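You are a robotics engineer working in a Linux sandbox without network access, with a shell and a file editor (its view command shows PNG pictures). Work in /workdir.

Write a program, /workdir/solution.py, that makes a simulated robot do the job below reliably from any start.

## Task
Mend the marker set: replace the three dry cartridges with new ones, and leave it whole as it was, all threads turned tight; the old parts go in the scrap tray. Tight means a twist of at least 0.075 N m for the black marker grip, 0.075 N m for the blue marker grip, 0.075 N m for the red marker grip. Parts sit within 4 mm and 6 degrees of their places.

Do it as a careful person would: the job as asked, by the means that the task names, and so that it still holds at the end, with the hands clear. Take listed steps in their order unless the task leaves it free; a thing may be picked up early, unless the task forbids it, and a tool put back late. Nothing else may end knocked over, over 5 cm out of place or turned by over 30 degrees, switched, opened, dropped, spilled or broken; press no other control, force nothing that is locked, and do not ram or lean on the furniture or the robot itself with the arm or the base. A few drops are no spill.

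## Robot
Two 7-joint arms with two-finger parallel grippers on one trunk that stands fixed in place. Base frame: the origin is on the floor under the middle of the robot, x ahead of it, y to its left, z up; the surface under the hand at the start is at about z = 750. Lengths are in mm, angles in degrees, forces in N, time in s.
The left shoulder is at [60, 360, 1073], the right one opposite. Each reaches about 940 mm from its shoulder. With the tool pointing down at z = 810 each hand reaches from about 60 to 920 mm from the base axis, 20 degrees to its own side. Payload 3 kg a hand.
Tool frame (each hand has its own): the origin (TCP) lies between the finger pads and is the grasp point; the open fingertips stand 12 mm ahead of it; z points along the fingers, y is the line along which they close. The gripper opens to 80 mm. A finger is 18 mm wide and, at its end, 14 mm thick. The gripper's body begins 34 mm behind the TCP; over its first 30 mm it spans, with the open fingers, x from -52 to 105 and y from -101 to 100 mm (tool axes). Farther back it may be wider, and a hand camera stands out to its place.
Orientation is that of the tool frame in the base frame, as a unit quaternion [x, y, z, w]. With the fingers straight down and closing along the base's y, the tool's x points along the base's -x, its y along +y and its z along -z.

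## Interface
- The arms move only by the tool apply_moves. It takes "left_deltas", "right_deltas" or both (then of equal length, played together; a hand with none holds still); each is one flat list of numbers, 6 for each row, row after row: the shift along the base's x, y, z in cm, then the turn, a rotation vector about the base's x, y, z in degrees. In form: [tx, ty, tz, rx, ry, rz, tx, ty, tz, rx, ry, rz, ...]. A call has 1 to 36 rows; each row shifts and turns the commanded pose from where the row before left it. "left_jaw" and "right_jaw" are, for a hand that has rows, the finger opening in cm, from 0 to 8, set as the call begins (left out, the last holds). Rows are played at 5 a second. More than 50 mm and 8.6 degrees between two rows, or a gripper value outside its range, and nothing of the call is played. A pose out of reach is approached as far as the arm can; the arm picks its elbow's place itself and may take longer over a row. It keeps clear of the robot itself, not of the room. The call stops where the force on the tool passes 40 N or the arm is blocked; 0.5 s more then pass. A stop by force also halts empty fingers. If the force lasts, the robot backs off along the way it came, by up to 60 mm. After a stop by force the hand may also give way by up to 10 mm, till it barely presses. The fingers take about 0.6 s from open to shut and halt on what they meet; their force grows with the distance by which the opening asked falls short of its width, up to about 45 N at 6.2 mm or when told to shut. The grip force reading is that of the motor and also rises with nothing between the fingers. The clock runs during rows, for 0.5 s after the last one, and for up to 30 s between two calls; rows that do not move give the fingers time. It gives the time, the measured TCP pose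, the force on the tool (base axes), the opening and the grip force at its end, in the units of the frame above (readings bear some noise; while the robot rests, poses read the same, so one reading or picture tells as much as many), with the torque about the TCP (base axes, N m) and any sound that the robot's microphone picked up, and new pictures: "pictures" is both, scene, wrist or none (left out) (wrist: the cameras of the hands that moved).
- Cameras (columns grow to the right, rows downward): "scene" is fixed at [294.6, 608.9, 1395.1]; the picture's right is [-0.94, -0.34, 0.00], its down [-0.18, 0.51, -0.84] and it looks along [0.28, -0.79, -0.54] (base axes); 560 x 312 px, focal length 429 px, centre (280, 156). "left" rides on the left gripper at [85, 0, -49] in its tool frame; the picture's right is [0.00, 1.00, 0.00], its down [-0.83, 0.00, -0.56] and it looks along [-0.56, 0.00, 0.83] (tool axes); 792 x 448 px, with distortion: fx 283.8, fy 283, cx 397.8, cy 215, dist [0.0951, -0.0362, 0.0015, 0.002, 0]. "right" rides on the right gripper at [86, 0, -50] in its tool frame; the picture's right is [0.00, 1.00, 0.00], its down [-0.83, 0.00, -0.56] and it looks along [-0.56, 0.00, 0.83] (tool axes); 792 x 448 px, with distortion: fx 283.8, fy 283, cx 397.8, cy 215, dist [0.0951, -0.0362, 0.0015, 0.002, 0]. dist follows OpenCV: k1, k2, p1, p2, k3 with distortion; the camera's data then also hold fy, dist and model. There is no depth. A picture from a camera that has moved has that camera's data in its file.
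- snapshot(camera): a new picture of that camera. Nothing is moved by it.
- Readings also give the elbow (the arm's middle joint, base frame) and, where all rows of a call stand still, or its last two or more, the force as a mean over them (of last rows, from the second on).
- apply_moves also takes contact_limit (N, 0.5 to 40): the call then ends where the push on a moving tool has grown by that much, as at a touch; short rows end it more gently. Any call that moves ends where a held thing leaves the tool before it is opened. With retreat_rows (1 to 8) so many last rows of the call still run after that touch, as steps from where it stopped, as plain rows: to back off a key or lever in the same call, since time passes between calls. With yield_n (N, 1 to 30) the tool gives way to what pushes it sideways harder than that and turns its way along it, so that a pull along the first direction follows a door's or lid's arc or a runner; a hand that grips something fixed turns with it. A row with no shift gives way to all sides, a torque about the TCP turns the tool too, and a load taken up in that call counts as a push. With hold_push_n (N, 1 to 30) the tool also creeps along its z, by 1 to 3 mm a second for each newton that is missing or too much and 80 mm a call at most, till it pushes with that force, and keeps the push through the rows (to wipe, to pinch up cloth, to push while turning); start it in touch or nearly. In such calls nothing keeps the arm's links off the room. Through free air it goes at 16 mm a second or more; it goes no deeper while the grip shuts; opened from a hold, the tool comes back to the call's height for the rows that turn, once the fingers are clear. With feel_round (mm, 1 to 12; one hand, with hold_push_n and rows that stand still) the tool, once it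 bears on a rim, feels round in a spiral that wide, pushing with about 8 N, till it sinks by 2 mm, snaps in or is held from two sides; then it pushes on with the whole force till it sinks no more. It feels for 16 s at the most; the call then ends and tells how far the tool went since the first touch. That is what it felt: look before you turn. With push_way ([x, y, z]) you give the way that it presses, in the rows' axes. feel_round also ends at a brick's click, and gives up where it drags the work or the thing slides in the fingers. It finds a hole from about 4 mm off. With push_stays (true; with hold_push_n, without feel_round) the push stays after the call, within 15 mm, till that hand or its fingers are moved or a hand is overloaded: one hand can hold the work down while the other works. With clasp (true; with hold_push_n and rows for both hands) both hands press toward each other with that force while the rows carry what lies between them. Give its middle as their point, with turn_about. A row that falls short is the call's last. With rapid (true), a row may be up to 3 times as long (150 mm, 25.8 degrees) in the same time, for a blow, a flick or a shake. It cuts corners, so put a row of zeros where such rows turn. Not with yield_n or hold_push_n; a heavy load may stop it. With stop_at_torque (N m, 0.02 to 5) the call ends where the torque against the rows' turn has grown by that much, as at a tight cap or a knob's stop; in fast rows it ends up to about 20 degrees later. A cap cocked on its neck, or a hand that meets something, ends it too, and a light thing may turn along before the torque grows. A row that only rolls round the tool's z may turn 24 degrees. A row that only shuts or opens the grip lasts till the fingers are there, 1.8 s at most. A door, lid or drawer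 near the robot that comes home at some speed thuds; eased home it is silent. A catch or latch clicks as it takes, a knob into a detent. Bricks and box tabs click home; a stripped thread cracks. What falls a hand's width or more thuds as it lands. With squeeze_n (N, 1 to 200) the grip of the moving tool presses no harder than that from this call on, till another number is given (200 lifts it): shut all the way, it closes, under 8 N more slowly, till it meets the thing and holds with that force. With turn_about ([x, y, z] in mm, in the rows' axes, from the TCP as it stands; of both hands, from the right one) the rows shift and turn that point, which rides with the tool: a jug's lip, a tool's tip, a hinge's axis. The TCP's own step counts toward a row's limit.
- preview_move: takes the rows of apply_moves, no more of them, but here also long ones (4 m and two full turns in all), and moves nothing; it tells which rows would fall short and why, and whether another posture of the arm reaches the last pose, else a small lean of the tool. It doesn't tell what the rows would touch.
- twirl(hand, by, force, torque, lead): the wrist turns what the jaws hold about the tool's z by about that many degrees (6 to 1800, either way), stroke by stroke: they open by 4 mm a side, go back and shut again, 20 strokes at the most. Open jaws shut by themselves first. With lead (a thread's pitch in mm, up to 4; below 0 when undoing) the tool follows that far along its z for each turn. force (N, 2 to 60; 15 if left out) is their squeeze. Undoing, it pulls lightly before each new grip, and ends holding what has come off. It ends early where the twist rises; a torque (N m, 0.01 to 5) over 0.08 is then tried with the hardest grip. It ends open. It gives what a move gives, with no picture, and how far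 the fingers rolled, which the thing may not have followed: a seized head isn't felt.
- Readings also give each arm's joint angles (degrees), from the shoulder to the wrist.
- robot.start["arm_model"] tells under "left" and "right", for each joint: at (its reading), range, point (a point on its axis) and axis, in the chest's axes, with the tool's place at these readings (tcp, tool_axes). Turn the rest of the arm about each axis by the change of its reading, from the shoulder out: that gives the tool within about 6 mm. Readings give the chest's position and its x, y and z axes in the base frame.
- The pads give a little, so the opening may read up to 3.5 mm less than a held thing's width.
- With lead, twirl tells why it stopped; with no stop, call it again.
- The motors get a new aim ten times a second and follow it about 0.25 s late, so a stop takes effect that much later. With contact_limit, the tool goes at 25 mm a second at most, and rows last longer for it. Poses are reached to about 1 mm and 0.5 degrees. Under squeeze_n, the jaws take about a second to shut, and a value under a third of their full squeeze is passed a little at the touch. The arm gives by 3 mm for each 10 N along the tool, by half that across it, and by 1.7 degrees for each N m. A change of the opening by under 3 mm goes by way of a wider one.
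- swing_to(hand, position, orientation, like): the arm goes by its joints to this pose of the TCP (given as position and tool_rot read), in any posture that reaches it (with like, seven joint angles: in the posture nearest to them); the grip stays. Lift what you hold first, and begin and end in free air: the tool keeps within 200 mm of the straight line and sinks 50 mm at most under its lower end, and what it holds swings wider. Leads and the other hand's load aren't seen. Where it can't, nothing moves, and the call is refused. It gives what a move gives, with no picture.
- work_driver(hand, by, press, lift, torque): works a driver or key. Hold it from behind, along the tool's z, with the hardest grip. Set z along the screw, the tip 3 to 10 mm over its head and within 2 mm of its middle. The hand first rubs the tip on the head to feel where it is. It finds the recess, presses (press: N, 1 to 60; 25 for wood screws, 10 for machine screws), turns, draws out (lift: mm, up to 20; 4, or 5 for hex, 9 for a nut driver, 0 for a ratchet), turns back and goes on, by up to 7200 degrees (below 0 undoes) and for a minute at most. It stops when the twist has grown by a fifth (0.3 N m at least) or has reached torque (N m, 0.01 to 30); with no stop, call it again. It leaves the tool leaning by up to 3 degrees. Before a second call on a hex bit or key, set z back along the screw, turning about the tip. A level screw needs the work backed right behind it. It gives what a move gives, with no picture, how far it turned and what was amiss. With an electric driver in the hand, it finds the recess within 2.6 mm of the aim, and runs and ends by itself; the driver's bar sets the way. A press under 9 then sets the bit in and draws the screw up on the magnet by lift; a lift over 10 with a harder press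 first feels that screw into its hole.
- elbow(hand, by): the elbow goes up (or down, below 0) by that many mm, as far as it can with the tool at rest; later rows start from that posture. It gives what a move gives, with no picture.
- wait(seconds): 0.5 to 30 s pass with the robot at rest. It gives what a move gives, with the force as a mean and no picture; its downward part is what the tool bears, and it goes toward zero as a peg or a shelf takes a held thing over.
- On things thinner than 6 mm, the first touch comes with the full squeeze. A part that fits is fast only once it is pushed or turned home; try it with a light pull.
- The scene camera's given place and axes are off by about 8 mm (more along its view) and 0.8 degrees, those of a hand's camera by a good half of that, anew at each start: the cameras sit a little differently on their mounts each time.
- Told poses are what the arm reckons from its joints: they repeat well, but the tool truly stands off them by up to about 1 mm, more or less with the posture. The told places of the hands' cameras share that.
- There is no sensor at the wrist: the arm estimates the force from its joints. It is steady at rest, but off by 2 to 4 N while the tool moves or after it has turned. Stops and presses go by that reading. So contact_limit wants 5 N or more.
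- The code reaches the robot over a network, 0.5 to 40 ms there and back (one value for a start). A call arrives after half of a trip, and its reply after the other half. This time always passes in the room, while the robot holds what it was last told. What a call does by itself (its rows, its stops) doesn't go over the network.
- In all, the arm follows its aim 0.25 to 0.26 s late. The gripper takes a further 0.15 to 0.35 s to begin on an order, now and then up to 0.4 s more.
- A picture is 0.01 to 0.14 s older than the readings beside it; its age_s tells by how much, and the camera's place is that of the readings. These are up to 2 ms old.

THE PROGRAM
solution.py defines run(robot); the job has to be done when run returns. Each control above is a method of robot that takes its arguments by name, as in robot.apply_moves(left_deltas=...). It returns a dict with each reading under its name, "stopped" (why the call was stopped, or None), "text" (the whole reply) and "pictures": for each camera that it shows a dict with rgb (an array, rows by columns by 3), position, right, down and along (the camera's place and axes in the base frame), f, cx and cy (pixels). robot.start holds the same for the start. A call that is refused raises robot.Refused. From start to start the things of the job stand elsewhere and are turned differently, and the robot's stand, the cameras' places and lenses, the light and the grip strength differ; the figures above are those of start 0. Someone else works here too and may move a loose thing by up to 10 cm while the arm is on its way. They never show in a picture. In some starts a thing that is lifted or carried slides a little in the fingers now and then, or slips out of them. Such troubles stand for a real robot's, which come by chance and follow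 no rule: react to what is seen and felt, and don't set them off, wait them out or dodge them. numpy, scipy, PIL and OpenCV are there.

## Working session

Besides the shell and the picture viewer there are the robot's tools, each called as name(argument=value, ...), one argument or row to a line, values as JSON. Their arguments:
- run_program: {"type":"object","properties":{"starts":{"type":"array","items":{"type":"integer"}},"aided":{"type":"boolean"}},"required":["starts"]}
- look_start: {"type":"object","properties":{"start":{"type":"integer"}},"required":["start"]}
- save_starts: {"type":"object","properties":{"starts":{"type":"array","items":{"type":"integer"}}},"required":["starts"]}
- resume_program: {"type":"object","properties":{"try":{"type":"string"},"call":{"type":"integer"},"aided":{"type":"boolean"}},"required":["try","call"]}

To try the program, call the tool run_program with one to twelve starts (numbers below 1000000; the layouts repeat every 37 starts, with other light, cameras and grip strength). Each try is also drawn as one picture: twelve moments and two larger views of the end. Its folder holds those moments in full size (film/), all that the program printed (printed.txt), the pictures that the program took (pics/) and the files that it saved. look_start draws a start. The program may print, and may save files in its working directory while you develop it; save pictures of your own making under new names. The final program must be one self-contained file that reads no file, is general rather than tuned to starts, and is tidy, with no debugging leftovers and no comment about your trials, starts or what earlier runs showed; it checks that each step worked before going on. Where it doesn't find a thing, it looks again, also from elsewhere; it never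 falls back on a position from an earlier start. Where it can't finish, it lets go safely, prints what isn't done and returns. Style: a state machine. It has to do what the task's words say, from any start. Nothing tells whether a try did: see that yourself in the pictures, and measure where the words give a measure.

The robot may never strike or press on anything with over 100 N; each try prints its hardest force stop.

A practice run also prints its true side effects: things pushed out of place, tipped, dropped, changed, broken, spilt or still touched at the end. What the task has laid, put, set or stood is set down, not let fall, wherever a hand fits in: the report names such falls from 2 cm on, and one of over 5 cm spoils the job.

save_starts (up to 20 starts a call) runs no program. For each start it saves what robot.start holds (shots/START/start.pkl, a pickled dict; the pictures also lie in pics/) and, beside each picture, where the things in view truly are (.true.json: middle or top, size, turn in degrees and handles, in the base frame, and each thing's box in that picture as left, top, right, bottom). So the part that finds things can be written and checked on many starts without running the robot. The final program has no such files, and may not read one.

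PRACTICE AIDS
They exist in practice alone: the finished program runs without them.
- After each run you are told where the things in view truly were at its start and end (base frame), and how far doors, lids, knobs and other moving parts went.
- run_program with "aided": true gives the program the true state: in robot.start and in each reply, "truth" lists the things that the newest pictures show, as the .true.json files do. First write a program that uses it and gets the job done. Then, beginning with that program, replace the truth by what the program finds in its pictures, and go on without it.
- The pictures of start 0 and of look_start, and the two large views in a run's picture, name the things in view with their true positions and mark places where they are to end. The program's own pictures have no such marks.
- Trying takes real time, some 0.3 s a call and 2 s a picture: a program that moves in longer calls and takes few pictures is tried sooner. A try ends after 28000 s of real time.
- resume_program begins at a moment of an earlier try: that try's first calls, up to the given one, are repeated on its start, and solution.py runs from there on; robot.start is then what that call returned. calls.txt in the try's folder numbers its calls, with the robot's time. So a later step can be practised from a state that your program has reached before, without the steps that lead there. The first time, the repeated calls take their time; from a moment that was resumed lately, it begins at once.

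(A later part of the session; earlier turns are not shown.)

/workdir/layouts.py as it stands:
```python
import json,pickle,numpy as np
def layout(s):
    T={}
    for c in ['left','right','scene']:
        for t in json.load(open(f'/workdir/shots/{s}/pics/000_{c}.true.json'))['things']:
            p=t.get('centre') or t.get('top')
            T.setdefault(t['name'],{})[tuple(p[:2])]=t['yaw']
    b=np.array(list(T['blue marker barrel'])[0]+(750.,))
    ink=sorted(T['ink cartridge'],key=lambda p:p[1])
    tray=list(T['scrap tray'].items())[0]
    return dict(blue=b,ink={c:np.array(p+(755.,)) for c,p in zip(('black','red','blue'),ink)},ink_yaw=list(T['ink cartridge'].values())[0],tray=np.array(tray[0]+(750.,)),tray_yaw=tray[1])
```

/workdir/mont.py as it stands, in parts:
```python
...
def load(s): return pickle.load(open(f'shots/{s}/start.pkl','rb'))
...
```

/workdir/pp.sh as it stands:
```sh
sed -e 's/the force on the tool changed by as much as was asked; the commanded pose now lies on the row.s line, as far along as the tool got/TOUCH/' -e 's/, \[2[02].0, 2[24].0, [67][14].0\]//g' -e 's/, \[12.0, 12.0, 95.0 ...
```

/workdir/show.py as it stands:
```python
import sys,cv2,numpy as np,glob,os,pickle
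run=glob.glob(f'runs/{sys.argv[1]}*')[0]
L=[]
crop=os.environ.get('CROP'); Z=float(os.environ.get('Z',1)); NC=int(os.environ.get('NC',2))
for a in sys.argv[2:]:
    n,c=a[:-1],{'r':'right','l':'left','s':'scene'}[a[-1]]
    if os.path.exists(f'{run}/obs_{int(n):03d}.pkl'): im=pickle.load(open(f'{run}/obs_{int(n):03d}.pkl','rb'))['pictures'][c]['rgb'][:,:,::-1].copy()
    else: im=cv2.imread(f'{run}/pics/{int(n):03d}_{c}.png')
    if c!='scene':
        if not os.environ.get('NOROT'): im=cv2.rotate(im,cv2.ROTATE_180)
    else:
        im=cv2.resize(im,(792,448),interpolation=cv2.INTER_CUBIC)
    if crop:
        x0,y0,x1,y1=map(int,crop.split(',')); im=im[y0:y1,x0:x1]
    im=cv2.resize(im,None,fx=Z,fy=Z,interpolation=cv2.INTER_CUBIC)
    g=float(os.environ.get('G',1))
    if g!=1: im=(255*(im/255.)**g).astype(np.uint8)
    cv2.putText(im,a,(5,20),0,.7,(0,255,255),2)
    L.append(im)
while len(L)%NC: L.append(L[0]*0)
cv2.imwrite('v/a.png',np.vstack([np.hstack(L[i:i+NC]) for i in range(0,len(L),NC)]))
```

```bash
cd /workdir && cat t_plan.py && cat solution.py && ls runs runs/010* && python3 -c "
import pickle
s=pickle.load(open('shots/0/start.pkl','rb'))
print(s.keys())
print(s['pictures'].keys())
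p=s['pictures']['right']
print({k:(v if k!='rgb' else v.shape) for k,v in p.items()})
print(s['arm_model'])
print(s['text'])
"
```

```text
exec(open('src/10_head.py').read()); exec(open('src/20_plan.py').read())
from layouts import layout
import time
np.set_printoptions(precision=1,suppress=True,linewidth=200)
SH={'right':np.array([60,-360,1073.]),'left':np.array([60,360,1073.])}
for h,p,y,t,j in [('right',(500.7,-222.6,1125.2),0,0,(68.1,14.8)),('right',(490,-5,830),0,25,(24.2,105.4)),('right',(689,84,920),0,0,(69.5,47.4)),('right',(550,-63,880),0,30,(0,96)),('left',(600,120,950),-90,30,(0,-104.5)),('left',(560,60,1075),-90,56,(0,-115.6))]:
    q=posture(SH[h],SIDE[h],np.array(p,float),y,t); print(q.stretch,q.bend,q.roll,j)
print(len(hand_skin(30)))
YAW=np.arange(-110,291,10)
def tray_blocks(c,yaw):
    A=turned(yaw); a,b=TRAY_HALF
    return [Block(c+A@(s*(a-1.5),0,0),yaw,(1.5,b),0,772) for s in(1,-1)]+[Block(c+A@(0,s*(b-1.5),0),yaw,(a,1.5),0,772) for s in(1,-1)]
def costs(h,p,yaw,tilt,op,blocks):
    c=strain(SH[h],SIDE[h],p,yaw,tilt); ok=np.isfinite(c); g=np.full(len(c),-99.)
    if ok.any(): g[ok]=clearance(SH[h],SIDE[h],p[ok],yaw[ok],tilt[ok],op,blocks,750)
    return np.where(g<2.5,np.inf,c+(np.maximum(12-g,0)/4)**2),g
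for s in range(27):
    t0=time.time()
    L=layout(s); b=L['blue']; M={c:b+(0,58*(i-1),0) for i,c in enumerate(COLOURS)}
    park={'red':b+(-64,-84,0),'blue':b+(-64,-26,0),'black':b+(-64,84,0)}
    base=[Block(b+(-4,0,0),0,HOLDER_HALF,0,784)]+[column(m,12,824) for m in M.values()]+[column(m,8.5,829.5) for m in M.values()]+[column(p,10,820) for p in park.values()]
    base+=[Block(L['ink']['red'],L['ink_yaw']+90,BLOCK_HALF,0,780)]+tray_blocks(L['tray'],L['tray_yaw'])
    def obst(skip=None): return base+[column(m,6,854.5) for c,m in M.items() if skip!=('m',c)]+[column(m,6,850) for c,m in L['ink'].items() if skip!=('i',c)]
    out=f'{s}: '
    for c in COLOURS:
        best=(np.inf,)
        for h in SH:
            T=np.arange(0,46,5.); yaw,tilt=grid(SIDE[h]*YAW,T)
            c1,g1=costs(h,np.tile(L['ink'][c]+INK_HOLD*UP,(len(yaw),1)),yaw,tilt,26,obst(('i',c)))
            c2,g2=costs(h,np.tile(at_height(M[c],750+BORE_FLOOR+INK_HOLD+2),(len(yaw),1)),yaw,tilt,24,obst(('m',c)))
            for t in T:
                i=np.flatnonzero(tilt==t); a=i[np.argmin(c1[i])]; d=i[np.argmin(c2[i])]
                tot=c1[a]+c2[d]+(t/30)**2
                if tot<best[0]: best=(round(tot,1),h[0],t,yaw[a],round(g1[a]),yaw[d],round(g2[d]))
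        out+=' '.join(str(x) for x in best)+' | '
    out+='\n     dry: '
    # scrap
    plc={}
    for h in SH:
        for tg in (-65,-55,-48,25,32,40,48):
            yaw,inc=grid(SIDE[h]*YAW,[12,20,30]); sg=np.sign(tg); tilt=tg-sg*(90-inc)
            d=heading(yaw)*-sg
            dev=np.abs(wrap(bearing(d)-L['tray_yaw'],180))
            ci=np.cos(np.radians(inc))[:,None]; si=np.sin(np.radians(inc))[:,None]
            p=L['tray']+UP*(TRAY_FLOOR+8)-d*(INK_HOLD*ci-47.5)+UP*INK_HOLD*si
            c,g=costs(h,p,yaw,tilt,22,obst()); c=c+np.where(dev>55,np.inf,(dev/30)**2)+((inc-12)/6)**2
            i=np.argmin(c); plc[h,tg]=(c[i],yaw[i],inc[i],round(dev[i]),round(g[i]))
    for c in COLOURS:
        best=(np.inf,)
        for (h,tg),v in plc.items():
            yaw,tilt=grid(SIDE[h]*YAW,[tg])
            c2,g2=costs(h,np.tile(at_height(M[c],750+BORE_FLOOR+INK_HOLD+2),(len(yaw),1)),yaw,tilt,26,obst(('m',c)))
            i=np.argmin(c2); tot=c2[i]+v[0]
            if tot<best[0]: best=(round(tot,1),h[0],tg,yaw[i],round(g2[i]),'/',)+v[1:]
        out+=' '.join(str(x) for x in best)+' | '
    print(out.replace('.0 ',' '),round(time.time()-t0,1))
exec(open('/workdir/base.py').read())
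import time
def run(robot):
    b=B(robot); b.watch=[]
    def pv(**k):
        t=time.time()
        try: o=robot.preview_move(**k); print({a:v for a,v in o.items() if a!='truth'},time.time()-t)
        except robot.Refused as e: print('REF',e)
    pv(right_deltas=[10,10,-10,0,0,0])
    pv(right_deltas=[10,10,-10,0,0,0, 40,0,0,0,0,0, -40,0,0,0,0,0])
    pv(right_deltas=[0,0,0,0,0,170, 0,0,0,0,0,170])
    pv(right_deltas=[0,0,0,0,0,-170])
    pv(right_deltas=[0,40,0,0,0,0])
    pv(right_deltas=[0,0,0,0,-8,0]*12)
    b.go('right',[560,-170,1000],DOWN,jaw=24)
    b.go('left',[560,60,1075],rz(-90)*ry(-56)*DOWN,pictures='wrist')
    b.go('right',[560,-170,1000],rz(90)*DOWN)
    b.go('left',pictures='wrist')
    b.go('right',[560,-170,1000],rz(180)*DOWN)
    b.go('left',pictures='wrist')
    b.rel('right',(0,0,0),(0,0,90),n=12)
    b.go('left',pictures='wrist')
    o=robot.snapshot(camera='left'); print({a:v for a,v in o.items() if a not in('truth','pictures')})
runs:
003_start0
004_start0
005_start0
006_start0
007_start0
008_start0
009_start0
010_start0

runs/010_start0:
calls.txt
film
film.png
obs_002.pkl
obs_004.pkl
obs_006.pkl
obs_008.pkl
pics
printed.txt
solution.py
dict_keys(['stopped', 'text', 't', 'left_position', 'left_tool_rot', 'left_wrist_force', 'left_moment', 'left_grip_width', 'left_grip_force', 'left_joint angles', 'left_elbow', 'right_position', 'right_tool_rot', 'right_wrist_force', 'right_moment', 'right_grip_width', 'right_grip_force', 'right_joint angles', 'right_elbow', 'chest position', 'chest axes', 'pictures', 'arm_model'])
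dict_keys(['scene', 'right', 'left'])
{'position': array([ 413.8, -222.1, 1174.6]), 'right': array([ 4.e-04,  1.e+00, -9.e-04]), 'down': array([8.271e-01, 2.000e-04, 5.621e-01]), 'along': array([ 0.5621, -0.001 , -0.8271]), 'f': 283.8, 'cx': 397.8, 'cy': 215.0, 'fy': 283.0, 'dist': array([ 0.0951, -0.0362,  0.0015,  0.002 ,  0.    ]), 'model': 'radial', 'age_s': 0.031, 'rgb': (448, 792, 3)}
{'left': {'at': [6.16, -20.75, 7.39, 132.85, 2.87, 67.71, 12.05], 'range': [[-164.0, 164.0], [-99.0, 99.0], [-164.0, 164.0], [6.0, 174.0], [-164.0, 164.0], [-33.0, 179.0], [-209.0, 119.0]], 'point': [[60.0, 360.0, 0.0], [60.0, 360.0, 0.0], [-51.3, 372.0, 295.5], [23.6, 353.3, 324.5], [401.0, 268.9, 255.4], [401.0, 268.9, 255.4], [487.1, 250.5, 148.5]], 'axis': [[0.0, 0.0, -1.0], [0.1072, 0.9942, 0.0], [0.3522, -0.038, -0.9352], [0.2259, 0.9731, 0.0455], [-0.9054, 0.1925, 0.3785], [0.2076, 0.9782, -0.0009], [-0.0008, 0.001, 1.0]], 'slides': [False, False, False, False, False, False, False], 'tcp': [487.2, 250.4, 48.5], 'tool_axes': [[-1.0, -0.0012, -0.0008], [-0.0012, 1.0, -0.001], [0.0008, -0.001, -1.0]]}, 'right': {'at': [6.76, -17.21, 9.62, 128.91, 3.06, 68.11, 14.84], 'range': [[-164.0, 164.0], [-99.0, 99.0], [-164.0, 164.0], [6.0, 174.0], [-164.0, 164.0], [-33.0, 179.0], [-209.0, 119.0]], 'point': [[60.0, -360.0, 0.0], [60.0, -360.0, 0.0], [-32.8, -371.0, 301.9], [42.7, -348.2, 325.9], [415.7, -245.0, 259.1], [415.7, -245.0, 259.1], [500.8, -222.5, 152.1]], 'axis': [[0.0, 0.0, 1.0], [-0.1177, 0.9931, 0.0], [-0.2938, -0.0348, 0.9552], [-0.2745, 0.9603, -0.0494], [0.897, 0.2372, -0.3731], [-0.2557, 0.9668, 0.0], [-0.0003, 0.0, -1.0]], 'slides': [False, False, False, False, False, False, False], 'tcp': [500.7, -222.5, 52.1], 'tool_axes': [[-1.0, 0.0004, 0.0003], [0.0004, 1.0, 0.0], [-0.0003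, 0.0, -1.0]]}}
t: 0.0
left_position: [487.3, 250.3, 1121.3]
left_tool_rot: [-0.001, 1.0, -0.001, 0.0]
left_wrist_force: [0.0, 0.0, 0.0]
left_moment: [0.0, 0.0, 0.0]
left_grip_width: 79.9
left_grip_force: 0.0
left_joint angles: [6.2, -20.7, 7.4, 132.9, 2.9, 67.7, 12.1]
left_elbow: [24.2, 352.8, 1397.0]
right_position: [500.7, -222.6, 1125.2]
right_tool_rot: [0.0, 1.0, 0.0, 0.0]
right_wrist_force: [0.0, 0.0, 0.0]
right_moment: [0.0, 0.0, 0.0]
right_grip_width: 79.9
right_grip_force: 0.0
right_joint angles: [6.8, -17.2, 9.6, 128.9, 3.1, 68.1, 14.8]
right_elbow: [43.0, -347.9, 1398.8]
chest position: [-0.0, -0.1, 1073.2]
chest axes: [[1.0, -0.0002, 0.0], [0.0002, 1.0, 0.0], [0.0, 0.0, 1.0]]
```

View /workdir/start0/pics/000_right.png

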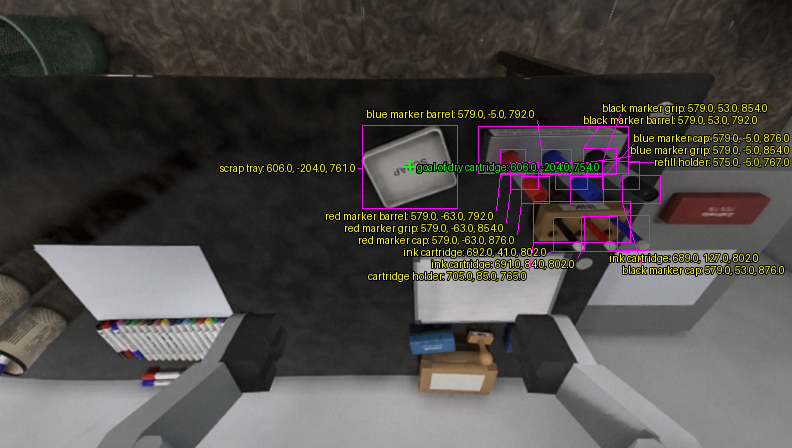

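View /workdir/start0/pics/000_scene.png

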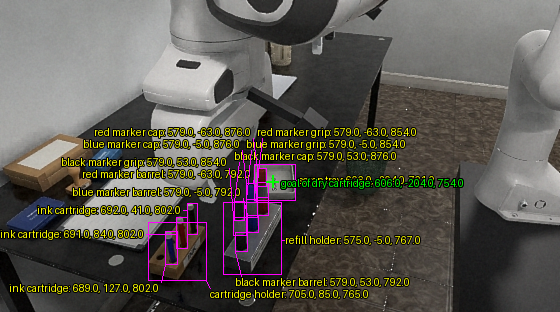

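```bash
cd /workdir && cat tab.py; python3 tab.py | head -40; cat shots/0/pics/000_right.true.json | head -c 3000; ls runs/*/obs*
```

```text
import json,glob,pickle,sys
import numpy as np
for s in range(0,40):
    try: d=pickle.load(open(f'shots/{s}/start.pkl','rb'))
    except: continue
    T={}
    for c in ['left','right','scene']:
        for t in json.load(open(f'shots/{s}/pics/000_{c}.true.json'))['things']:
            p=t.get('centre') or t.get('top')
            T.setdefault(t['name'],{})[tuple(p[:2])]=t['yaw']
    b=list(T['blue marker barrel'])[0]
    ink=np.array(list(T['ink cartridge']))
    print(s,'blue',b,list(T['blue marker barrel'].values()),'ink',ink.mean(0).round(),(ink.mean(0)-b).round(),list(T['ink cartridge'].values())[0],'tray',T.get('scrap tray'), d['pictures']['left']['f'], d['pictures']['scene']['f'])
0 blue (579.0, -5.0) [-90.0] ink [691.  84.] [112.  89.] -88.0 tray {(606.0, -204.0): -68.0} 283.8 428.6
1 blue (729.0, 45.0) [-90.0] ink [813. 104.] [84. 59.] -104.0 tray {(864.0, -56.0): -89.0} 283.8 343.9
2 blue (679.0, -55.0) [-90.0] ink [769.  48.] [ 90. 103.] -120.0 tray {(802.0, -209.0): -90.0} 283.8 428.6
3 blue (679.0, -55.0) [-90.0] ink [795.  34.] [116.  89.] -97.0 tray {(685.0, -248.0): -92.0} 283.8 297.7
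4 blue (579.0, -5.0) [-90.0] ink [700.  51.] [121.  56.] -101.0 tray {(610.0, -178.0): -89.0} 283.8 381.4
5 blue (679.0, -55.0) [-90.0] ink [785.  45.] [106. 100.] -69.0 tray {(690.0, -232.0): -93.0} 283.8 369.0
6 blue (729.0, -105.0) [-90.0] ink [818.   1.] [ 89. 106.] -107.0 tray {(845.0, -238.0): -96.0} 283.8 287.8
7 blue (629.0, 45.0) [-90.0] ink [725. 131.] [96. 86.] -85.0 tray {(732.0, -37.0): -90.0} 283.8 428.6
8 blue (679.0, 45.0) [-90.0] ink [778. 110.] [99. 65.] -67.0 tray {(791.0, -107.0): -109.0} 283.8 428.6
9 blue (729.0, -5.0) [-90.0] ink [821.  64.] [92. 69.] -56.0 tray {(782.0, -173.0): -90.0} 283.8 428.6
10 blue (679.0, -105.0) [-90.0] ink [745.   2.] [ 66. 107.] -93.0 tray {(781.0, -181.0): -85.0} 283.8 428.6
11 blue (729.0, 45.0) [-90.0] ink [796. 127.] [67. 82.] -89.0 tray {(835.0, -116.0): -90.0} 283.8 407.8
12 blue (729.0, -55.0) [-90.0] ink [851.  38.] [122.  93.] -69.0 tray {(726.0, -230.0): -91.0} 283.8 393.8
13 blue (579.0, -5.0) [-90.0] ink [651.  50.] [72. 55.] -83.0 tray {(663.0, -187.0): -100.0} 283.8 428.6
14 blue (679.0, -5.0) [-90.0] ink [778. 102.] [ 99. 107.] -90.0 tray {(694.0, -207.0): -96.0} 283.8 428.6
15 blue (629.0, -55.0) [-90.0] ink [756.  41.] [127.  96.] -77.0 tray {(738.0, -208.0): -90.0} 283.8 418.0
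16 blue (729.0, -5.0) [-90.0] ink [802. 112.] [ 73. 117.] -90.0 tray {(843.0, -87.0): 60.0} 283.8 372.6
17 blue (679.0, -5.0) [-90.0] ink [801.  83.] [122.  88.] -114.0 tray {(785.0, -143.0): -76.0} 283.8 428.6
18 blue (729.0, -5.0) [-90.0] ink [836.  99.] [107. 104.] -81.0 tray {(770.0, -187.0): 111.0} 283.8 428.6
19 blue (729.0, 95.0) [-90.0] ink [834. 189.] [105.  94.] -77.0 tray {(838.0, -47.0): -83.0} 283.8 365.2
20 blue (629.0, -5.0) [-90.0] ink [753.  75.] [124.  80.] -69.0 tray {(730.0, -121.0): -97.0} 283.8 428.6
21 blue (679.0, -105.0) [-90.0] ink [759. -43.] [80. 62.] -97.0 tray {(704.0, -295.0): -104.0} 283.8 423.1
22 blue (579.0, -55.0) [-90.0] ink [691.  47.] [112. 102.] -77.0 tray {(671.0, -214.0): -91.0} 283.8 356.0
23 blue (579.0, -55.0) [-90.0] ink [681.  10.] [102.  65.] -70.0 tray {(636.0, -238.0): -96.0} 283.8 347.2
24 blue (679.0, -5.0) [-90.0] ink [799.  91.] [120.  96.] -93.0 tray {(798.0, -80.0): -179.0} 283.8 349.2
25 blue (729.0, -5.0) [-90.0] ink [799.  99.] [ 70. 104.] -99.0 tray {(850.0, -163.0): -74.0} 283.8 428.6
26 blue (729.0, -5.0) [-90.0] ink [805.  99.] [ 76. 104.] -78.0 tray {(813.0, -174.0): -90.0} 283.8 428.6
{"time_s": 0.0, "things": [{"name": "black marker barrel", "centre": [579.0, 53.0, 792.0], "size": [20.0, 24.0, 74.0], "yaw": -90.0, "tilt": 0, "foot_top_z": [755.0, 829.0], "box": [583, 148, 616, 174]}, {"name": "ink cartridge", "centre": [692.0, 41.0, 802.0], "size": [12.0, 12.0, 95.0], "yaw": -88.0, "tilt": 0, "foot_top_z": [755.0, 850.0], "box": [553, 217, 584, 251]}, {"name": "blue marker barrel", "centre": [579.0, -5.0, 792.0], "size": [20.0, 24.0, 74.0], "yaw": -90.0, "tilt": 0, "foot_top_z": [755.0, 829.0], "box": [541, 149, 571, 174]}, {"name": "ink cartridge", "centre": [689.0, 127.0, 802.0], "size": [12.0, 12.0, 95.0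], "yaw": -88.0, "tilt": 0, "foot_top_z": [755.0, 850.0], "box": [609, 215, 649, 250]}, {"name": "red marker barrel", "centre": [579.0, -63.0, 792.0], "size": [20.0, 24.0, 74.0], "yaw": -90.0, "tilt": 0, "foot_top_z": [755.0, 829.0], "box": [500, 149, 525, 174]}, {"name": "ink cartridge", "centre": [691.0, 84.0, 802.0], "size": [12.0, 12.0, 95.0], "yaw": -88.0, "tilt": 0, "foot_top_z": [755.0, 850.0], "box": [581, 216, 617, 251]}, {"name": "black marker grip", "centre": [579.0, 53.0, 854.0], "size": [22.0, 22.0, 61.0], "yaw": -90.0, "tilt": 0, "foot_top_z": [823.0, 884.0], "box": [602, 161, 639, 189]}, {"name": "black marker cap", "centre": [579.0, 53.0, 876.0], "size": [18.0, 18.0, 34.0], "yaw": -90.0, "tilt": 0, "foot_top_z": [860.0, 893.0], "box": [622, 175, 660, 203]}, {"name": "blue marker grip", "centre": [579.0, -5.0, 854.0], "size": [22.0, 22.0, 61.0], "yaw": -90.0, "tilt": 0, "foot_top_z": [823.0, 884.0], "box": [555, 162, 587, 189]}, {"name": "blue marker cap", "centre": [579.0, -5.0, 876.0], "size": [18.0, 18.0, 34.0], "yaw": -90.0, "tilt": 0, "foot_top_z": [860.0, 893.0], "box": [570, 176, 603, 203]}, {"name": "red marker grip", "centre": [579.0, -63.0, 854.0], "size": [22.0, 22.0, 61.0], "yaw": -90.0, "tilt": 0, "foot_top_z": [823.0, 884.0], "box": [510, 162, 538, 189]}, {"name": "red marker cap", "centre": [579.0, -63.0, 876.0], "size": [18.0, 18.0, 34.0], "yaw": -90.0, "tilt": 0, "foot_top_z": [860.0, 893.0], "box": [521, 176, 549, 203]}, {"name": "scrap tray", "top": [606.0, -204.0, 754.0], "size": [119.0, 94.0], "yaw": -68.0}, {"name": "scrap tray", "centre": [606.0, -204.0, 761.0], "size": [125.0, 100.0, 22.0], "yaw": -68.0, "tilt": 0, "foot_top_z": [750.0, 772.0], "box": [362, 125, 457, 208]}, {"name": "refill holder", "centre": [575.0, -5.0, 767.0], "size":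 [180.0, 56.0, 34.0], "yaw": -90.0, "tilt": 0, "foot_top_z": [750.0, 784.0], "box": [478, 126, 628, 173]}, {"name": "cartridge holder", "centre": [705.0, 85.0, 765.0], "size": [124.0, 60.0, 30.0], "yaw": -88.0, "tilt": 0, "foot_top_z": [750.0, 780.0], "box": [533, 201, 630, 242]}]}runs/003_start0/obs_002_label.pkl
runs/003_start0/obs_004_above.pkl
runs/003_start0/obs_005_ink.pkl
runs/003_start0/obs_006_abovered.pkl
runs/004_start0/obs_002_go.pkl
runs/004_start0/obs_003_down.pkl
runs/004_start0/obs_004_grip.pkl
runs/004_start0/obs_006_after.pkl
runs/005_start0/obs_003.pkl
runs/005_start0/obs_005.pkl
runs/005_start0/obs_009.pkl
runs/005_start0/obs_013.pkl
runs/005_start0/obs_017.pkl
runs/005_start0/obs_021.pkl
runs/005_start0/obs_025.pkl
runs/005_start0/obs_026.pkl
runs/005_start0/obs_027.pkl
runs/006_start0/obs_001.pkl
runs/006_start0/obs_002.pkl
runs/006_start0/obs_003.pkl
runs/006_start0/obs_004.pkl
runs/006_start0/obs_005.pkl
runs/006_start0/obs_006.pkl
runs/006_start0/obs_007.pkl
runs/006_start0/obs_008.pkl
runs/006_start0/obs_011.pkl
runs/006_start0/obs_012.pkl
runs/006_start0/obs_013.pkl
runs/006_start0/obs_014.pkl
runs/006_start0/obs_015.pkl
runs/006_start0/obs_016.pkl
runs/007_start0/obs_002.pkl
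runs/007_start0/obs_004.pkl
runs/007_start0/obs_007.pkl
runs/007_start0/obs_010.pkl
runs/007_start0/obs_013.pkl
runs/007_start0/obs_016.pkl
runs/007_start0/obs_019.pkl
runs/007_start0/obs_022.pkl
runs/007_start0/obs_025.pkl
runs/007_start0/obs_028.pkl
runs/007_start0/obs_031.pkl
runs/007_start0/obs_034.pkl
runs/007_start0/obs_037.pkl
runs/007_start0/obs_038.pkl
runs/007_start0/obs_043.pkl
runs/007_start0/obs_045.pkl
runs/007_start0/obs_046.pkl
runs/008_start0/obs_011.pkl
runs/008_start0/obs_015.pkl
runs/008_start0/obs_019.pkl
runs/008_start0/obs_023.pkl
runs/008_start0/obs_027.pkl
runs/008_start0/obs_031.pkl
runs/008_start0/obs_035.pkl
runs/008_start0/obs_036.pkl
runs/008_start0/obs_037.pkl
runs/008_start0/obs_038.pkl
runs/008_start0/obs_042.pkl
runs/008_start0/obs_043.pkl
runs/008_start0/obs_044.pkl
runs/008_start0/obs_045.pkl
runs/009_start0/obs_004.pkl
runs/009_start0/obs_007.pkl
runs/009_start0/obs_008.pkl
runs/009_start0/obs_011.pkl
runs/009_start0/obs_012.pkl
runs/009_start0/obs_015.pkl
runs/009_start0/obs_016.pkl
runs/009_start0/obs_019.pkl
runs/009_start0/obs_020.pkl
runs/009_start0/obs_023.pkl
runs/009_start0/obs_024.pkl
runs/009_start0/obs_027.pkl
runs/009_start0/obs_028.pkl
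runs/009_start0/obs_031.pkl
runs/009_start0/obs_032.pkl
runs/009_start0/obs_035.pkl
runs/009_start0/obs_036.pkl
runs/010_start0/obs_002.pkl
runs/010_start0/obs_004.pkl
runs/010_start0/obs_006.pkl
runs/010_start0/obs_008.pkl
```

```bash
cd /workdir && NOROT= python3 show.py 006 1r 2r 3r 4r 5r 6r 7r 8r && cat runs/006_start0/solution.py | head -50
```

```text
exec(open('/workdir/base.py').read())
def run(robot):
    b=B(robot); b.watch=['red marker','dry']
    b.rel('right',(0,0,30),n=3,pictures='wrist',tag='lift')
    b.go('right',[505,-63,905],DOWN,step=20,pictures='wrist')
    b.go('right',[505,-63,800],DOWN,step=20,pictures='wrist')
    b.go('right',[505,-63,780],DOWN,step=2,contact_limit=5,pictures='wrist')
    b.rel('right',jaw=36,hold=2,pictures='wrist')
    b.go('right',[505,-63,900],DOWN,step=20,pictures='wrist')
    b.go('right',[579,-63,900],DOWN,step=20,pictures='wrist',jaw=80)
    b.go('right',[550,-63,880],ry(-30)*DOWN,step=20,pictures='wrist')
    b.go('right',[550,-63,930],DOWN,step=20)
    b.go('right',[579,-63,900],rz(-90)*DOWN,step=20,jaw=24)
    b.go('right',[579,-63,850],rz(-90)*DOWN,step=10,contact_limit=8,pictures='wrist')
    b.rel('right',jaw=0,squeeze_n=25,pictures='wrist')
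    b.rel('right',(0,0,78),n=6,pictures='wrist')
    b.rel('right',(0,0,20),n=2,pictures='wrist')
    b.go('right',[600,-63,950],rz(0)*DOWN,step=20,pictures='wrist')
    b.go('left',[600,120,950],rz(-90)*ry(-30)*DOWN,pictures='wrist')
```

View /workdir/v/a.png

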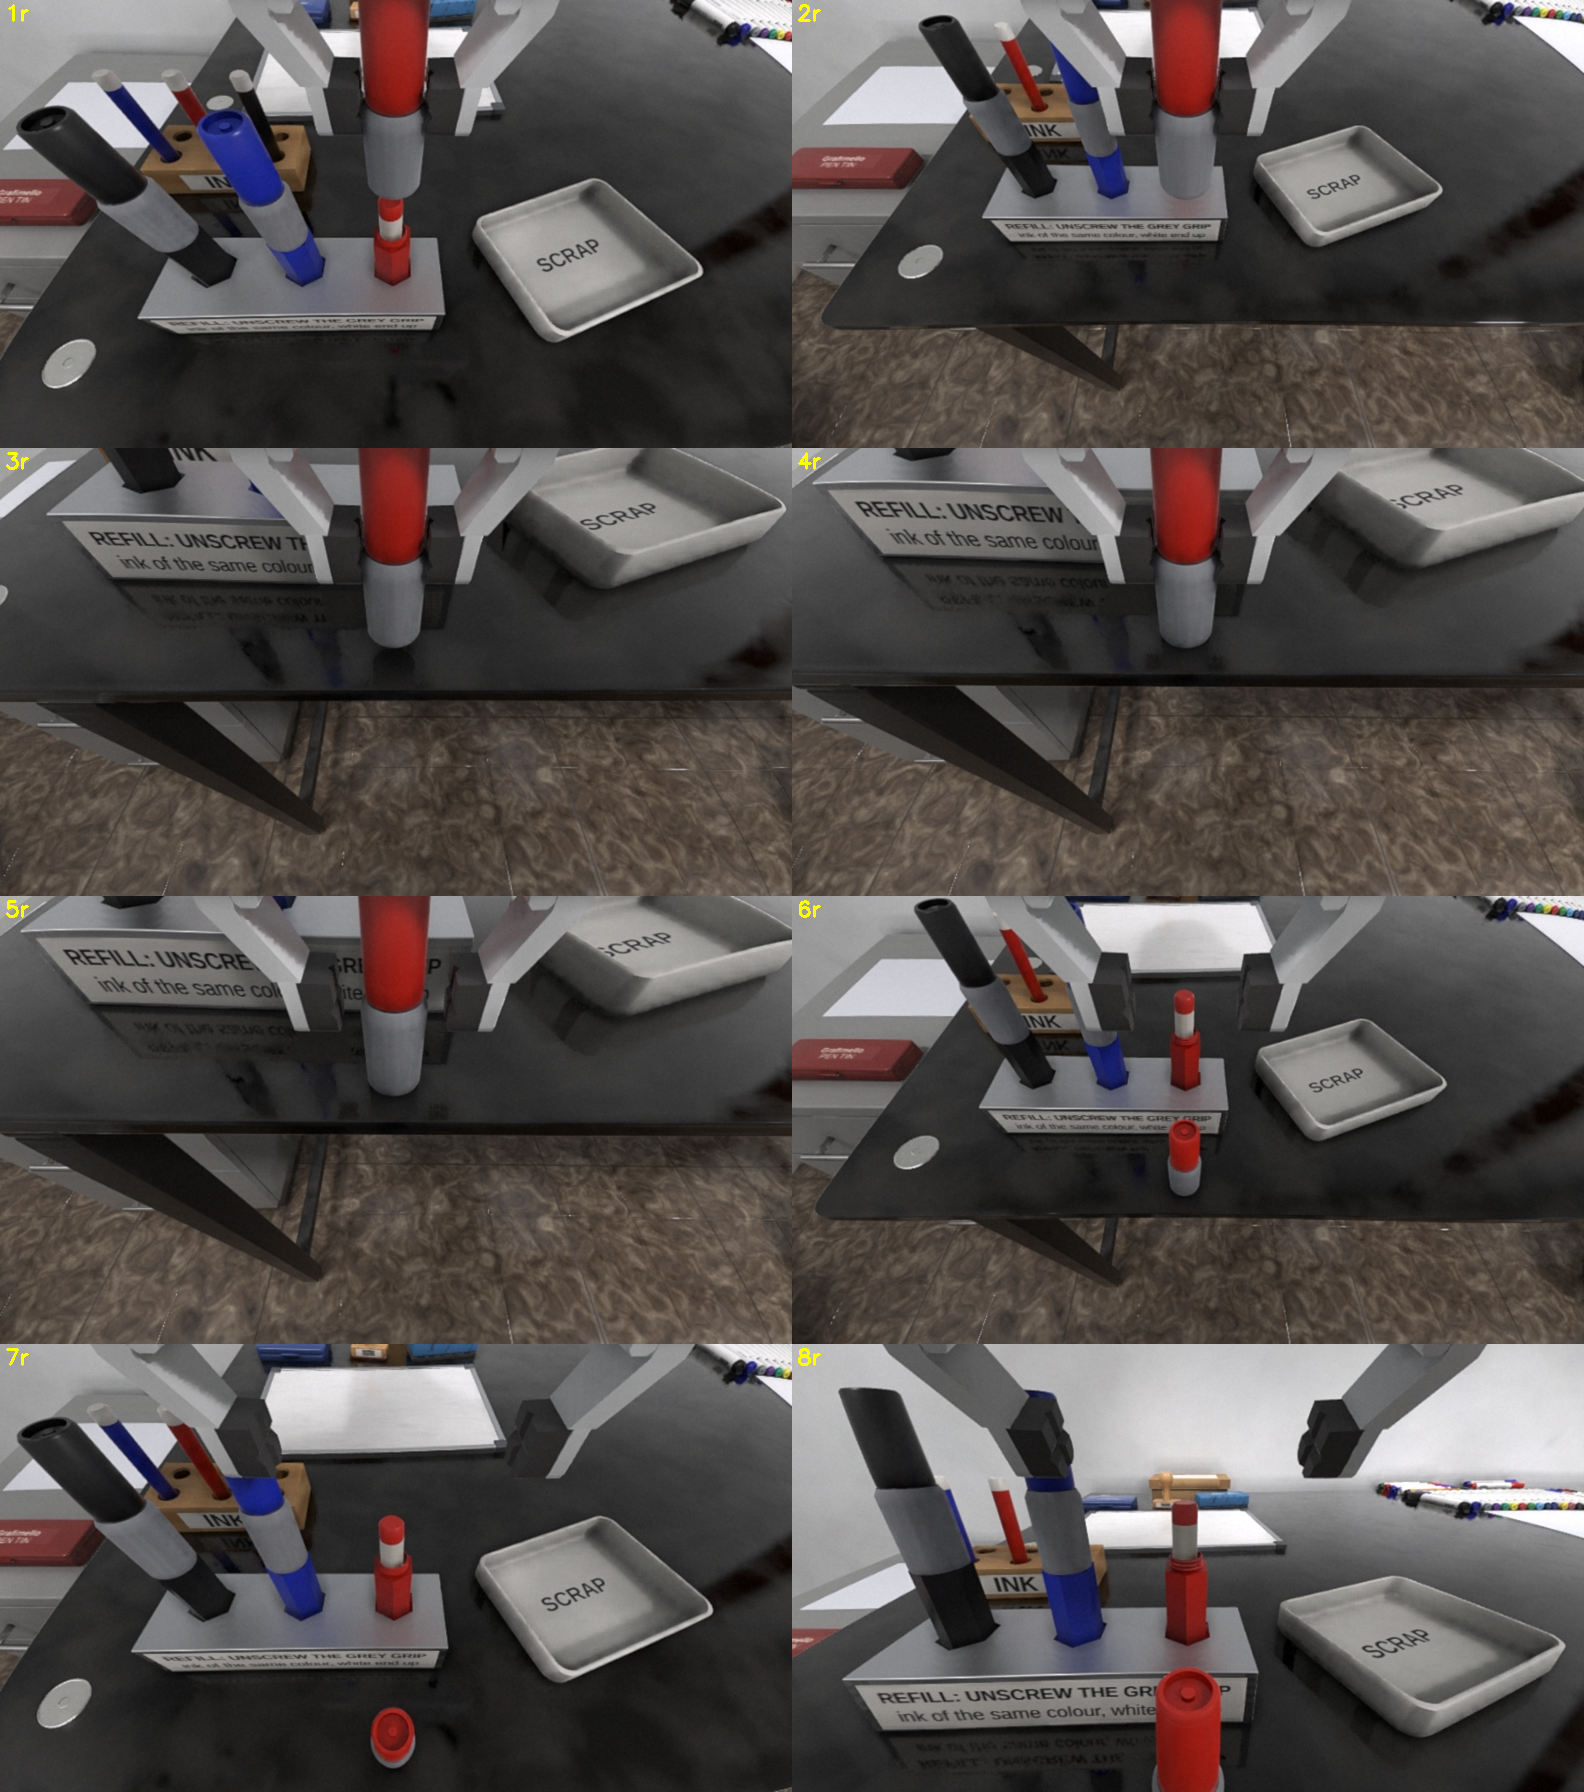

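```bash
cd /workdir && cat runs/008_start0/solution.py; bash pp.sh 008 | cut -c1-230 | sed -n 1,75p; head -5 runs/008_start0/calls.txt; ls runs/008_start0/pics | head
```

```text
exec(open('/workdir/base.py').read())
def run(robot):
    b=B(robot); b.watch=['red marker b','red marker g']
    for i in range(4): b.take(robot.wait(seconds=1),'wait')
    for i in range(3): b.rel('right',hold=5)
    for k in range(6):
        b.rel('right',jaw=30,tag='open')
        b.go('right',R=rz(60)*DOWN,tag='back') if k==0 else b.rel('right',(0,0,0),(0,0,120),n=6,tag='back')
        b.rel('right',jaw=0,squeeze_n=8,tag='grip',hold=4)
        b.rel('right',(0,0,-0.67),(0,0,-120),n=12,hold=3,pictures='wrist',tag='turn')
    for k in range(2):
        b.rel('right',jaw=30,tag='open')
        b.rel('right',(0,0,0),(0,0,120),n=6,tag='back')
        b.rel('right',jaw=0,squeeze_n=8,tag='grip',hold=4)
        for j in range(4): b.rel('right',(0,0,0),(0,0,-30),n=4,hold=3,pictures='wrist',tag='turn')
    b.rel('right',jaw=30,tag='open',hold=3)
1 wait t=164.7 r [579.1, -63.2, 864.7] e[0.3, -0.2, -0] F[0.7, 0.8, 3.6] M[0.03, 0.1, 0.17] w 21.1/26.5 j7 31.9
2 wait t=166.2 r [579.1, -63.2, 864.7] e[0.3, -0.2, -0] F[0.8, 1, 3.7] M[0.01, 0.13, 0.14] w 21.1/26.1 j7 31.9
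3 wait t=167.7 r [579.1, -63.2, 864.7] e[0.3, -0.2, -0] F[0.7, 0.7, 3.6] M[0.07, 0.11, 0.15] w 21.1/26.6 j7 31.9
4 wait t=169.2 r [579.1, -63.2, 864.7] e[0.3, -0.2, -0] F[0.5, 0.8, 3.7] M[0.05, 0.11, 0.12] w 21.1/26.9 j7 31.9
5 rel t=170.9 r [579.1, -63.2, 864.7] e[0.3, -0.2, -0] F[0.4, 0.6, 3.7] M[0.08, 0.08, 0.14] w 21.1/27.1 j7 31.9
6 rel t=172.6 r [579.1, -63.2, 864.7] e[0.3, -0.2, -0] F[0.4, 0.4, 3.4] M[0.06, 0.07, 0.11] w 21.1/27 j7 31.9
7 rel t=174.3 r [579.1, -63.2, 864.7] e[0.3, -0.2, -0] F[0.3, 0.6, 3.4] M[0.05, 0.06, 0.1] w 21.1/26.6 j7 31.9
8 open t=175.4 r [579.1, -63.2, 864.7] e[-0.2, -0.2, 0] F[-0.2, 0.5, 3.1] M[0.14, -0.03, 0.07] w 29.9/0 j7 32.4
9 back t=177.6 r [579.3, -63.5, 864.2] e[60.4, 0.1, 0.1] F[-2.6, 3.4, 3.6] M[-0.07, -0.14, 0.19] w 29.9/0 j7 -23.2
10 grip t=179.9 r [579.3, -63.5, 864.3] e[60.3, 0.2, -0] F[-3.1, 3, 3.5] M[-0.03, -0.22, 0.24] w 21.8/7.6 j7 -23.2
11 turn t=183.4 r [579.2, -63.6, 863.7] e[-59.7, 0.4, -0.1] F[5.5, -1.1, 1.7] M[0.18, 0.39, -0.05] w 21.8/7.2 j7 86.6
   T [('red barrel', [579, -63, 792], -95, 0, [755, 829]), ('red grip', [579, -64, 857], -11, 0, [827, 888])]
12 open t=184.5 r [579.2, -63.6, 863.7] e[-59.7, 0.4, -0.1] F[5.6, -1.2, 1.9] M[0.12, 0.4, -0.04] w 29.6/0 j7 86.6
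13 back t=186.4 r [579.4, -63.4, 863.7] e[60.3, 0.3, -0.1] F[-4.6, 3.2, 1.8] M[-0.09, -0.38, 0.19] w 29.6/0.1 j7 -23
14 grip t=188.7 r [579.5, -63.5, 863.8] e[60.3, 0.3, -0.1] F[-3.8, 3, 2] M[-0.17, -0.34, 0.16] w 21.4/8.3 j7 -22.9
15 turn t=192.2 r [579.3, -63.3, 863.2] e[-59.8, 0.5, -0.3] F[6.4, -1.5, 3.1] M[0.18, 0.53, -0.18] w 21.4/8.4 j7 86.5
   T [('red barrel', [579, -63, 792], -95, 0, [755, 829]), ('red grip', [579, -63, 856], -131, 0, [826, 887])]
16 open t=193.1 r [579.4, -63.3, 862.2] e[-59.9, 0.4, 0.2] F[6.8, -2.5, -0.2] M[0.4, 0.57, -0.14] w 29.6/0.1 j7 86.7
17 back t=194.8 r [579.3, -62.5, 862.4] e[60.5, 0.4, -0.2] F[-5, 3.1, 2.3] M[-0.08, -0.51, 0.24] w 29.6/0 j7 -22.8
18 grip t=197.8 r [579.3, -62.7, 862.4] e[60.4, 0.4, -0.2] F[-4.4, 2.4, 2] M[-0.12, -0.47, 0.27] w 21.8/5.7 j7 -22.7
19 turn t=201.3 r [579.5, -63.1, 861.7] e[-59.5, 0.4, -0.2] F[6.4, -3, 1] M[0.33, 0.45, -0.18] w 21.8/5.3 j7 86.3
   T [('red barrel', [579, -63, 792], -95, 0, [755, 829]), ('red grip', [579, -63, 856], 109, 0, [825, 886])]
20 open t=202.2 r [579.5, -63.2, 861.3] e[-59.5, 0.4, -0.2] F[6.8, -2.4, 1.4] M[0.3, 0.41, -0.23] w 29.6/0 j7 86.3
21 back t=203.9 r [578.6, -62.5, 861.5] e[60.7, 0.5, -0.2] F[-3.5, 4.5, 1.7] M[-0.29, -0.39, 0.21] w 29.6/0 j7 -22.8
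22 grip t=206.4 r [578.7, -62.8, 861.4] e[60.5, 0.5, -0.1] F[-2.9, 4.1, 1.9] M[-0.28, -0.25, 0.31] w 21.8/8.4 j7 -22.6
23 turn t=209.9 r [579.6, -63.6, 860.7] e[-59.9, 0.4, 0] F[6.5, -2.5, 3.7] M[0.26, 0.59, -0.21] w 21.8/8.3 j7 86.6
   T [('red barrel', [579, -63, 792], -95, 0, [755, 829]), ('red grip', [579, -63, 855], -12, 0, [825, 886])]
24 open t=211.1 r [579.7, -63.6, 860.6] e[-60, 0.4, 0] F[6.8, -2.4, 3.7] M[0.26, 0.47, -0.25] w 29.6/0 j7 86.8
25 back t=212.8 r [579, -62.6, 860.8] e[60.7, 0.6, -0.1] F[-5.3, 3.8, 6.2] M[-0.08, -0.58, 0.19] w 29.6/0 j7 -22.7
26 grip t=215.1 r [579.1, -63, 860.9] e[60.2, 0.5, -0.1] F[-4.9, 3.6, 5.8] M[-0.24, -0.43, 0.11] w 21.8/9 j7 -22.4
27 turn t=218.6 r [579.3, -63.4, 860.1] e[-59.7, 0.4, 0] F[6.5, -0.1, 4.7] M[0, 0.7, -0.24] w 21.8/8.9 j7 86.5
   T [('red barrel', [579, -63, 792], -94, 0, [755, 829]), ('red grip', [579, -64, 855], -53, 0, [824, 885])]
28 open t=219.7 r [579.4, -63.4, 860.1] e[-60, 0.4, 0] F[7.4, -0.3, 4.6] M[0.06, 0.72, -0.33] w 29.9/0.1 j7 86.7
29 back t=221.4 r [579.3, -62.2, 860.7] e[60.3, 0.3, -0.3] F[-4.4, 1.6, 9.1] M[0.16, -0.37, 0.2] w 29.9/0.1 j7 -22.2
30 grip t=223.7 r [579.3, -63, 860.8] e[60.2, 0.2, 0.1] F[-3.6, 1.6, 9] M[0.23, -0.32, 0.07] w 21.8/9.2 j7 -22.6
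31 turn t=227.2 r [579.4, -63.5, 859.9] e[-59.9, 0.2, 0] F[4.8, -2.5, 7] M[0.33, 0.4, -0.09] w 21.8/8.6 j7 86.8
   T [('red barrel', [579, -63, 792], -95, 0, [755, 829]), ('red grip', [579, -63, 855], -53, 0, [824, 885])]
32 open t=228.8 r [579.3, -63.6, 860.2] e[-59.8, 0.2, -0.1] F[5.7, -2.6, 0.7] M[0.32, 0.49, -0.16] w 29.9/0.1 j7 86.8
33 back t=230.6 r [580.4, -63.4, 860.7] e[60.5, 0.3, 0] F[-3.2, 1.8, 10.5] M[0.09, -0.21, 0.19] w 29.9/0.1 j7 -22.8
34 grip t=232.9 r [579.6, -62.6, 860.6] e[60.3, 0.2, 0.3] F[-4.9, 2.3, 10.7] M[-0.06, -0.27, 0.16] w 22.1/6.1 j7 -22.9
35 turn t=234.8 r [579.4, -62.7, 860.5] e[30.4, 0.1, 0.1] F[-1.4, 0.5, 9.2] M[0.33, -0.11, 0.12] w 22.1/6 j7 4.5
   T [('red barrel', [579, -63, 792], -92, 0, [755, 829]), ('red grip', [579, -63, 855], 31, 0, [825, 886])]
36 turn t=236.8 r [580, -62.5, 860.4] e[0.5, 0.3, 0] F[2.4, 0.7, 7.3] M[0.07, 0.14, 0.02] w 22.1/6.1 j7 31.7
   T [('red barrel', [579, -63, 792], -94, 1, [755, 829]), ('red grip', [580, -63, 855], 2, 1, [824, 886])]
37 turn t=238.7 r [580.1, -62.7, 860.2] e[-29.5, 0.4, 0] F[1.9, 0.1, 7.4] M[0.12, 0.24, -0.07] w 22.1/5.6 j7 59
   T [('red barrel', [579, -63, 792], -94, 1, [755, 829]), ('red grip', [580, -63, 855], -29, 1, [824, 886])]
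38 turn t=240.6 r [579.6, -63.6, 859.9] e[-59.7, 0.2, 0.3] F[7.4, -1.8, 4.6] M[0.22, 0.61, -0.16] w 22.1/6 j7 86.7
   T [('red barrel', [579, -63, 792], -94, 0, [755, 829]), ('red grip', [580, -63, 855], -59, 0, [824, 885])]
39 open t=241.7 r [580.1, -63.3, 859.9] e[-59.6, 0.4, -0.1] F[6.9, -1.8, 6.9] M[0.21, 0.69, -0.17] w 30.3/0.1 j7 86.5
40 back t=243.4 r [579.6, -62.9, 860.6] e[60.7, 0.4, -0] F[-2.5, 2.8, 9.8] M[-0.01, -0.18, 0.05] w 30.3/0 j7 -22.9
41 grip t=246 r [579.3, -62.8, 860.6] e[60.7, -0.2, 0] F[-2.9, 2.6, 9] M[0.13, -0.16, 0.22] w 22.1/8.2 j7 -23
42 turn t=247.9 r [579.5, -62.8, 860.5] e[30.5, 0.1, -0.2] F[-2.2, 2.9, 7.9] M[-0.01, -0.22, 0.11] w 22.1/8 j7 4.7
   T [('red barrel', [579, -63, 792], -92, 0, [755, 829]), ('red grip', [580, -63, 855], 32, 0, [825, 886])]
43 turn t=249.8 r [579.5, -63.2, 860.3] e[0.6, 0.2, 0] F[1.7, 1.2, 8] M[-0.06, 0.17, -0.08] w 22.1/8.5 j7 31.6
   T [('red barrel', [579, -63, 792], -94, 0, [755, 829]), ('red grip', [580, -63, 855], 2, 0, [824, 886])]
44 turn t=251.7 r [579.4, -63.3, 860.3] e[-29.5, 0.2, -0.1] F[4.5, 1.3, 4.5] M[0.01, 0.52, -0.16] w 22.1/8.1 j7 59
   T [('red barrel', [579, -63, 792], -94, 0, [755, 829]), ('red grip', [580, -63, 855], -28, 0, [824, 885])]
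45 turn t=253.7 r [579.6, -63.3, 860.1] e[-59.6, 0.2, 0] F[4.6, -1.2, 5.3] M[0.13, 0.57, -0.2] w 22.1/8.5 j7 86.7
   T [('red barrel', [579, -63, 792], -95, 0, [755, 829]), ('red grip', [580, -63, 855], -58, 0, [824, 885])]
46 open t=255.8 r [579.5, -63.4, 860.4] e[-59.7, 0.1, -0.1] F[6, 0, -0.9] M[0.07, 0.48, -0.19] w 30.3/0 j7 86.8
1 2.0 s apply_moves
2 2.7 s apply_moves
3 4.8 s apply_moves
4 6.1 s apply_moves
5 8.8 s apply_moves
117_right.json
117_right.png
130_right.json
130_right.png
135_right.json
135_right.png
140_right.json
140_right.png
145_right.json
145_right.png
```

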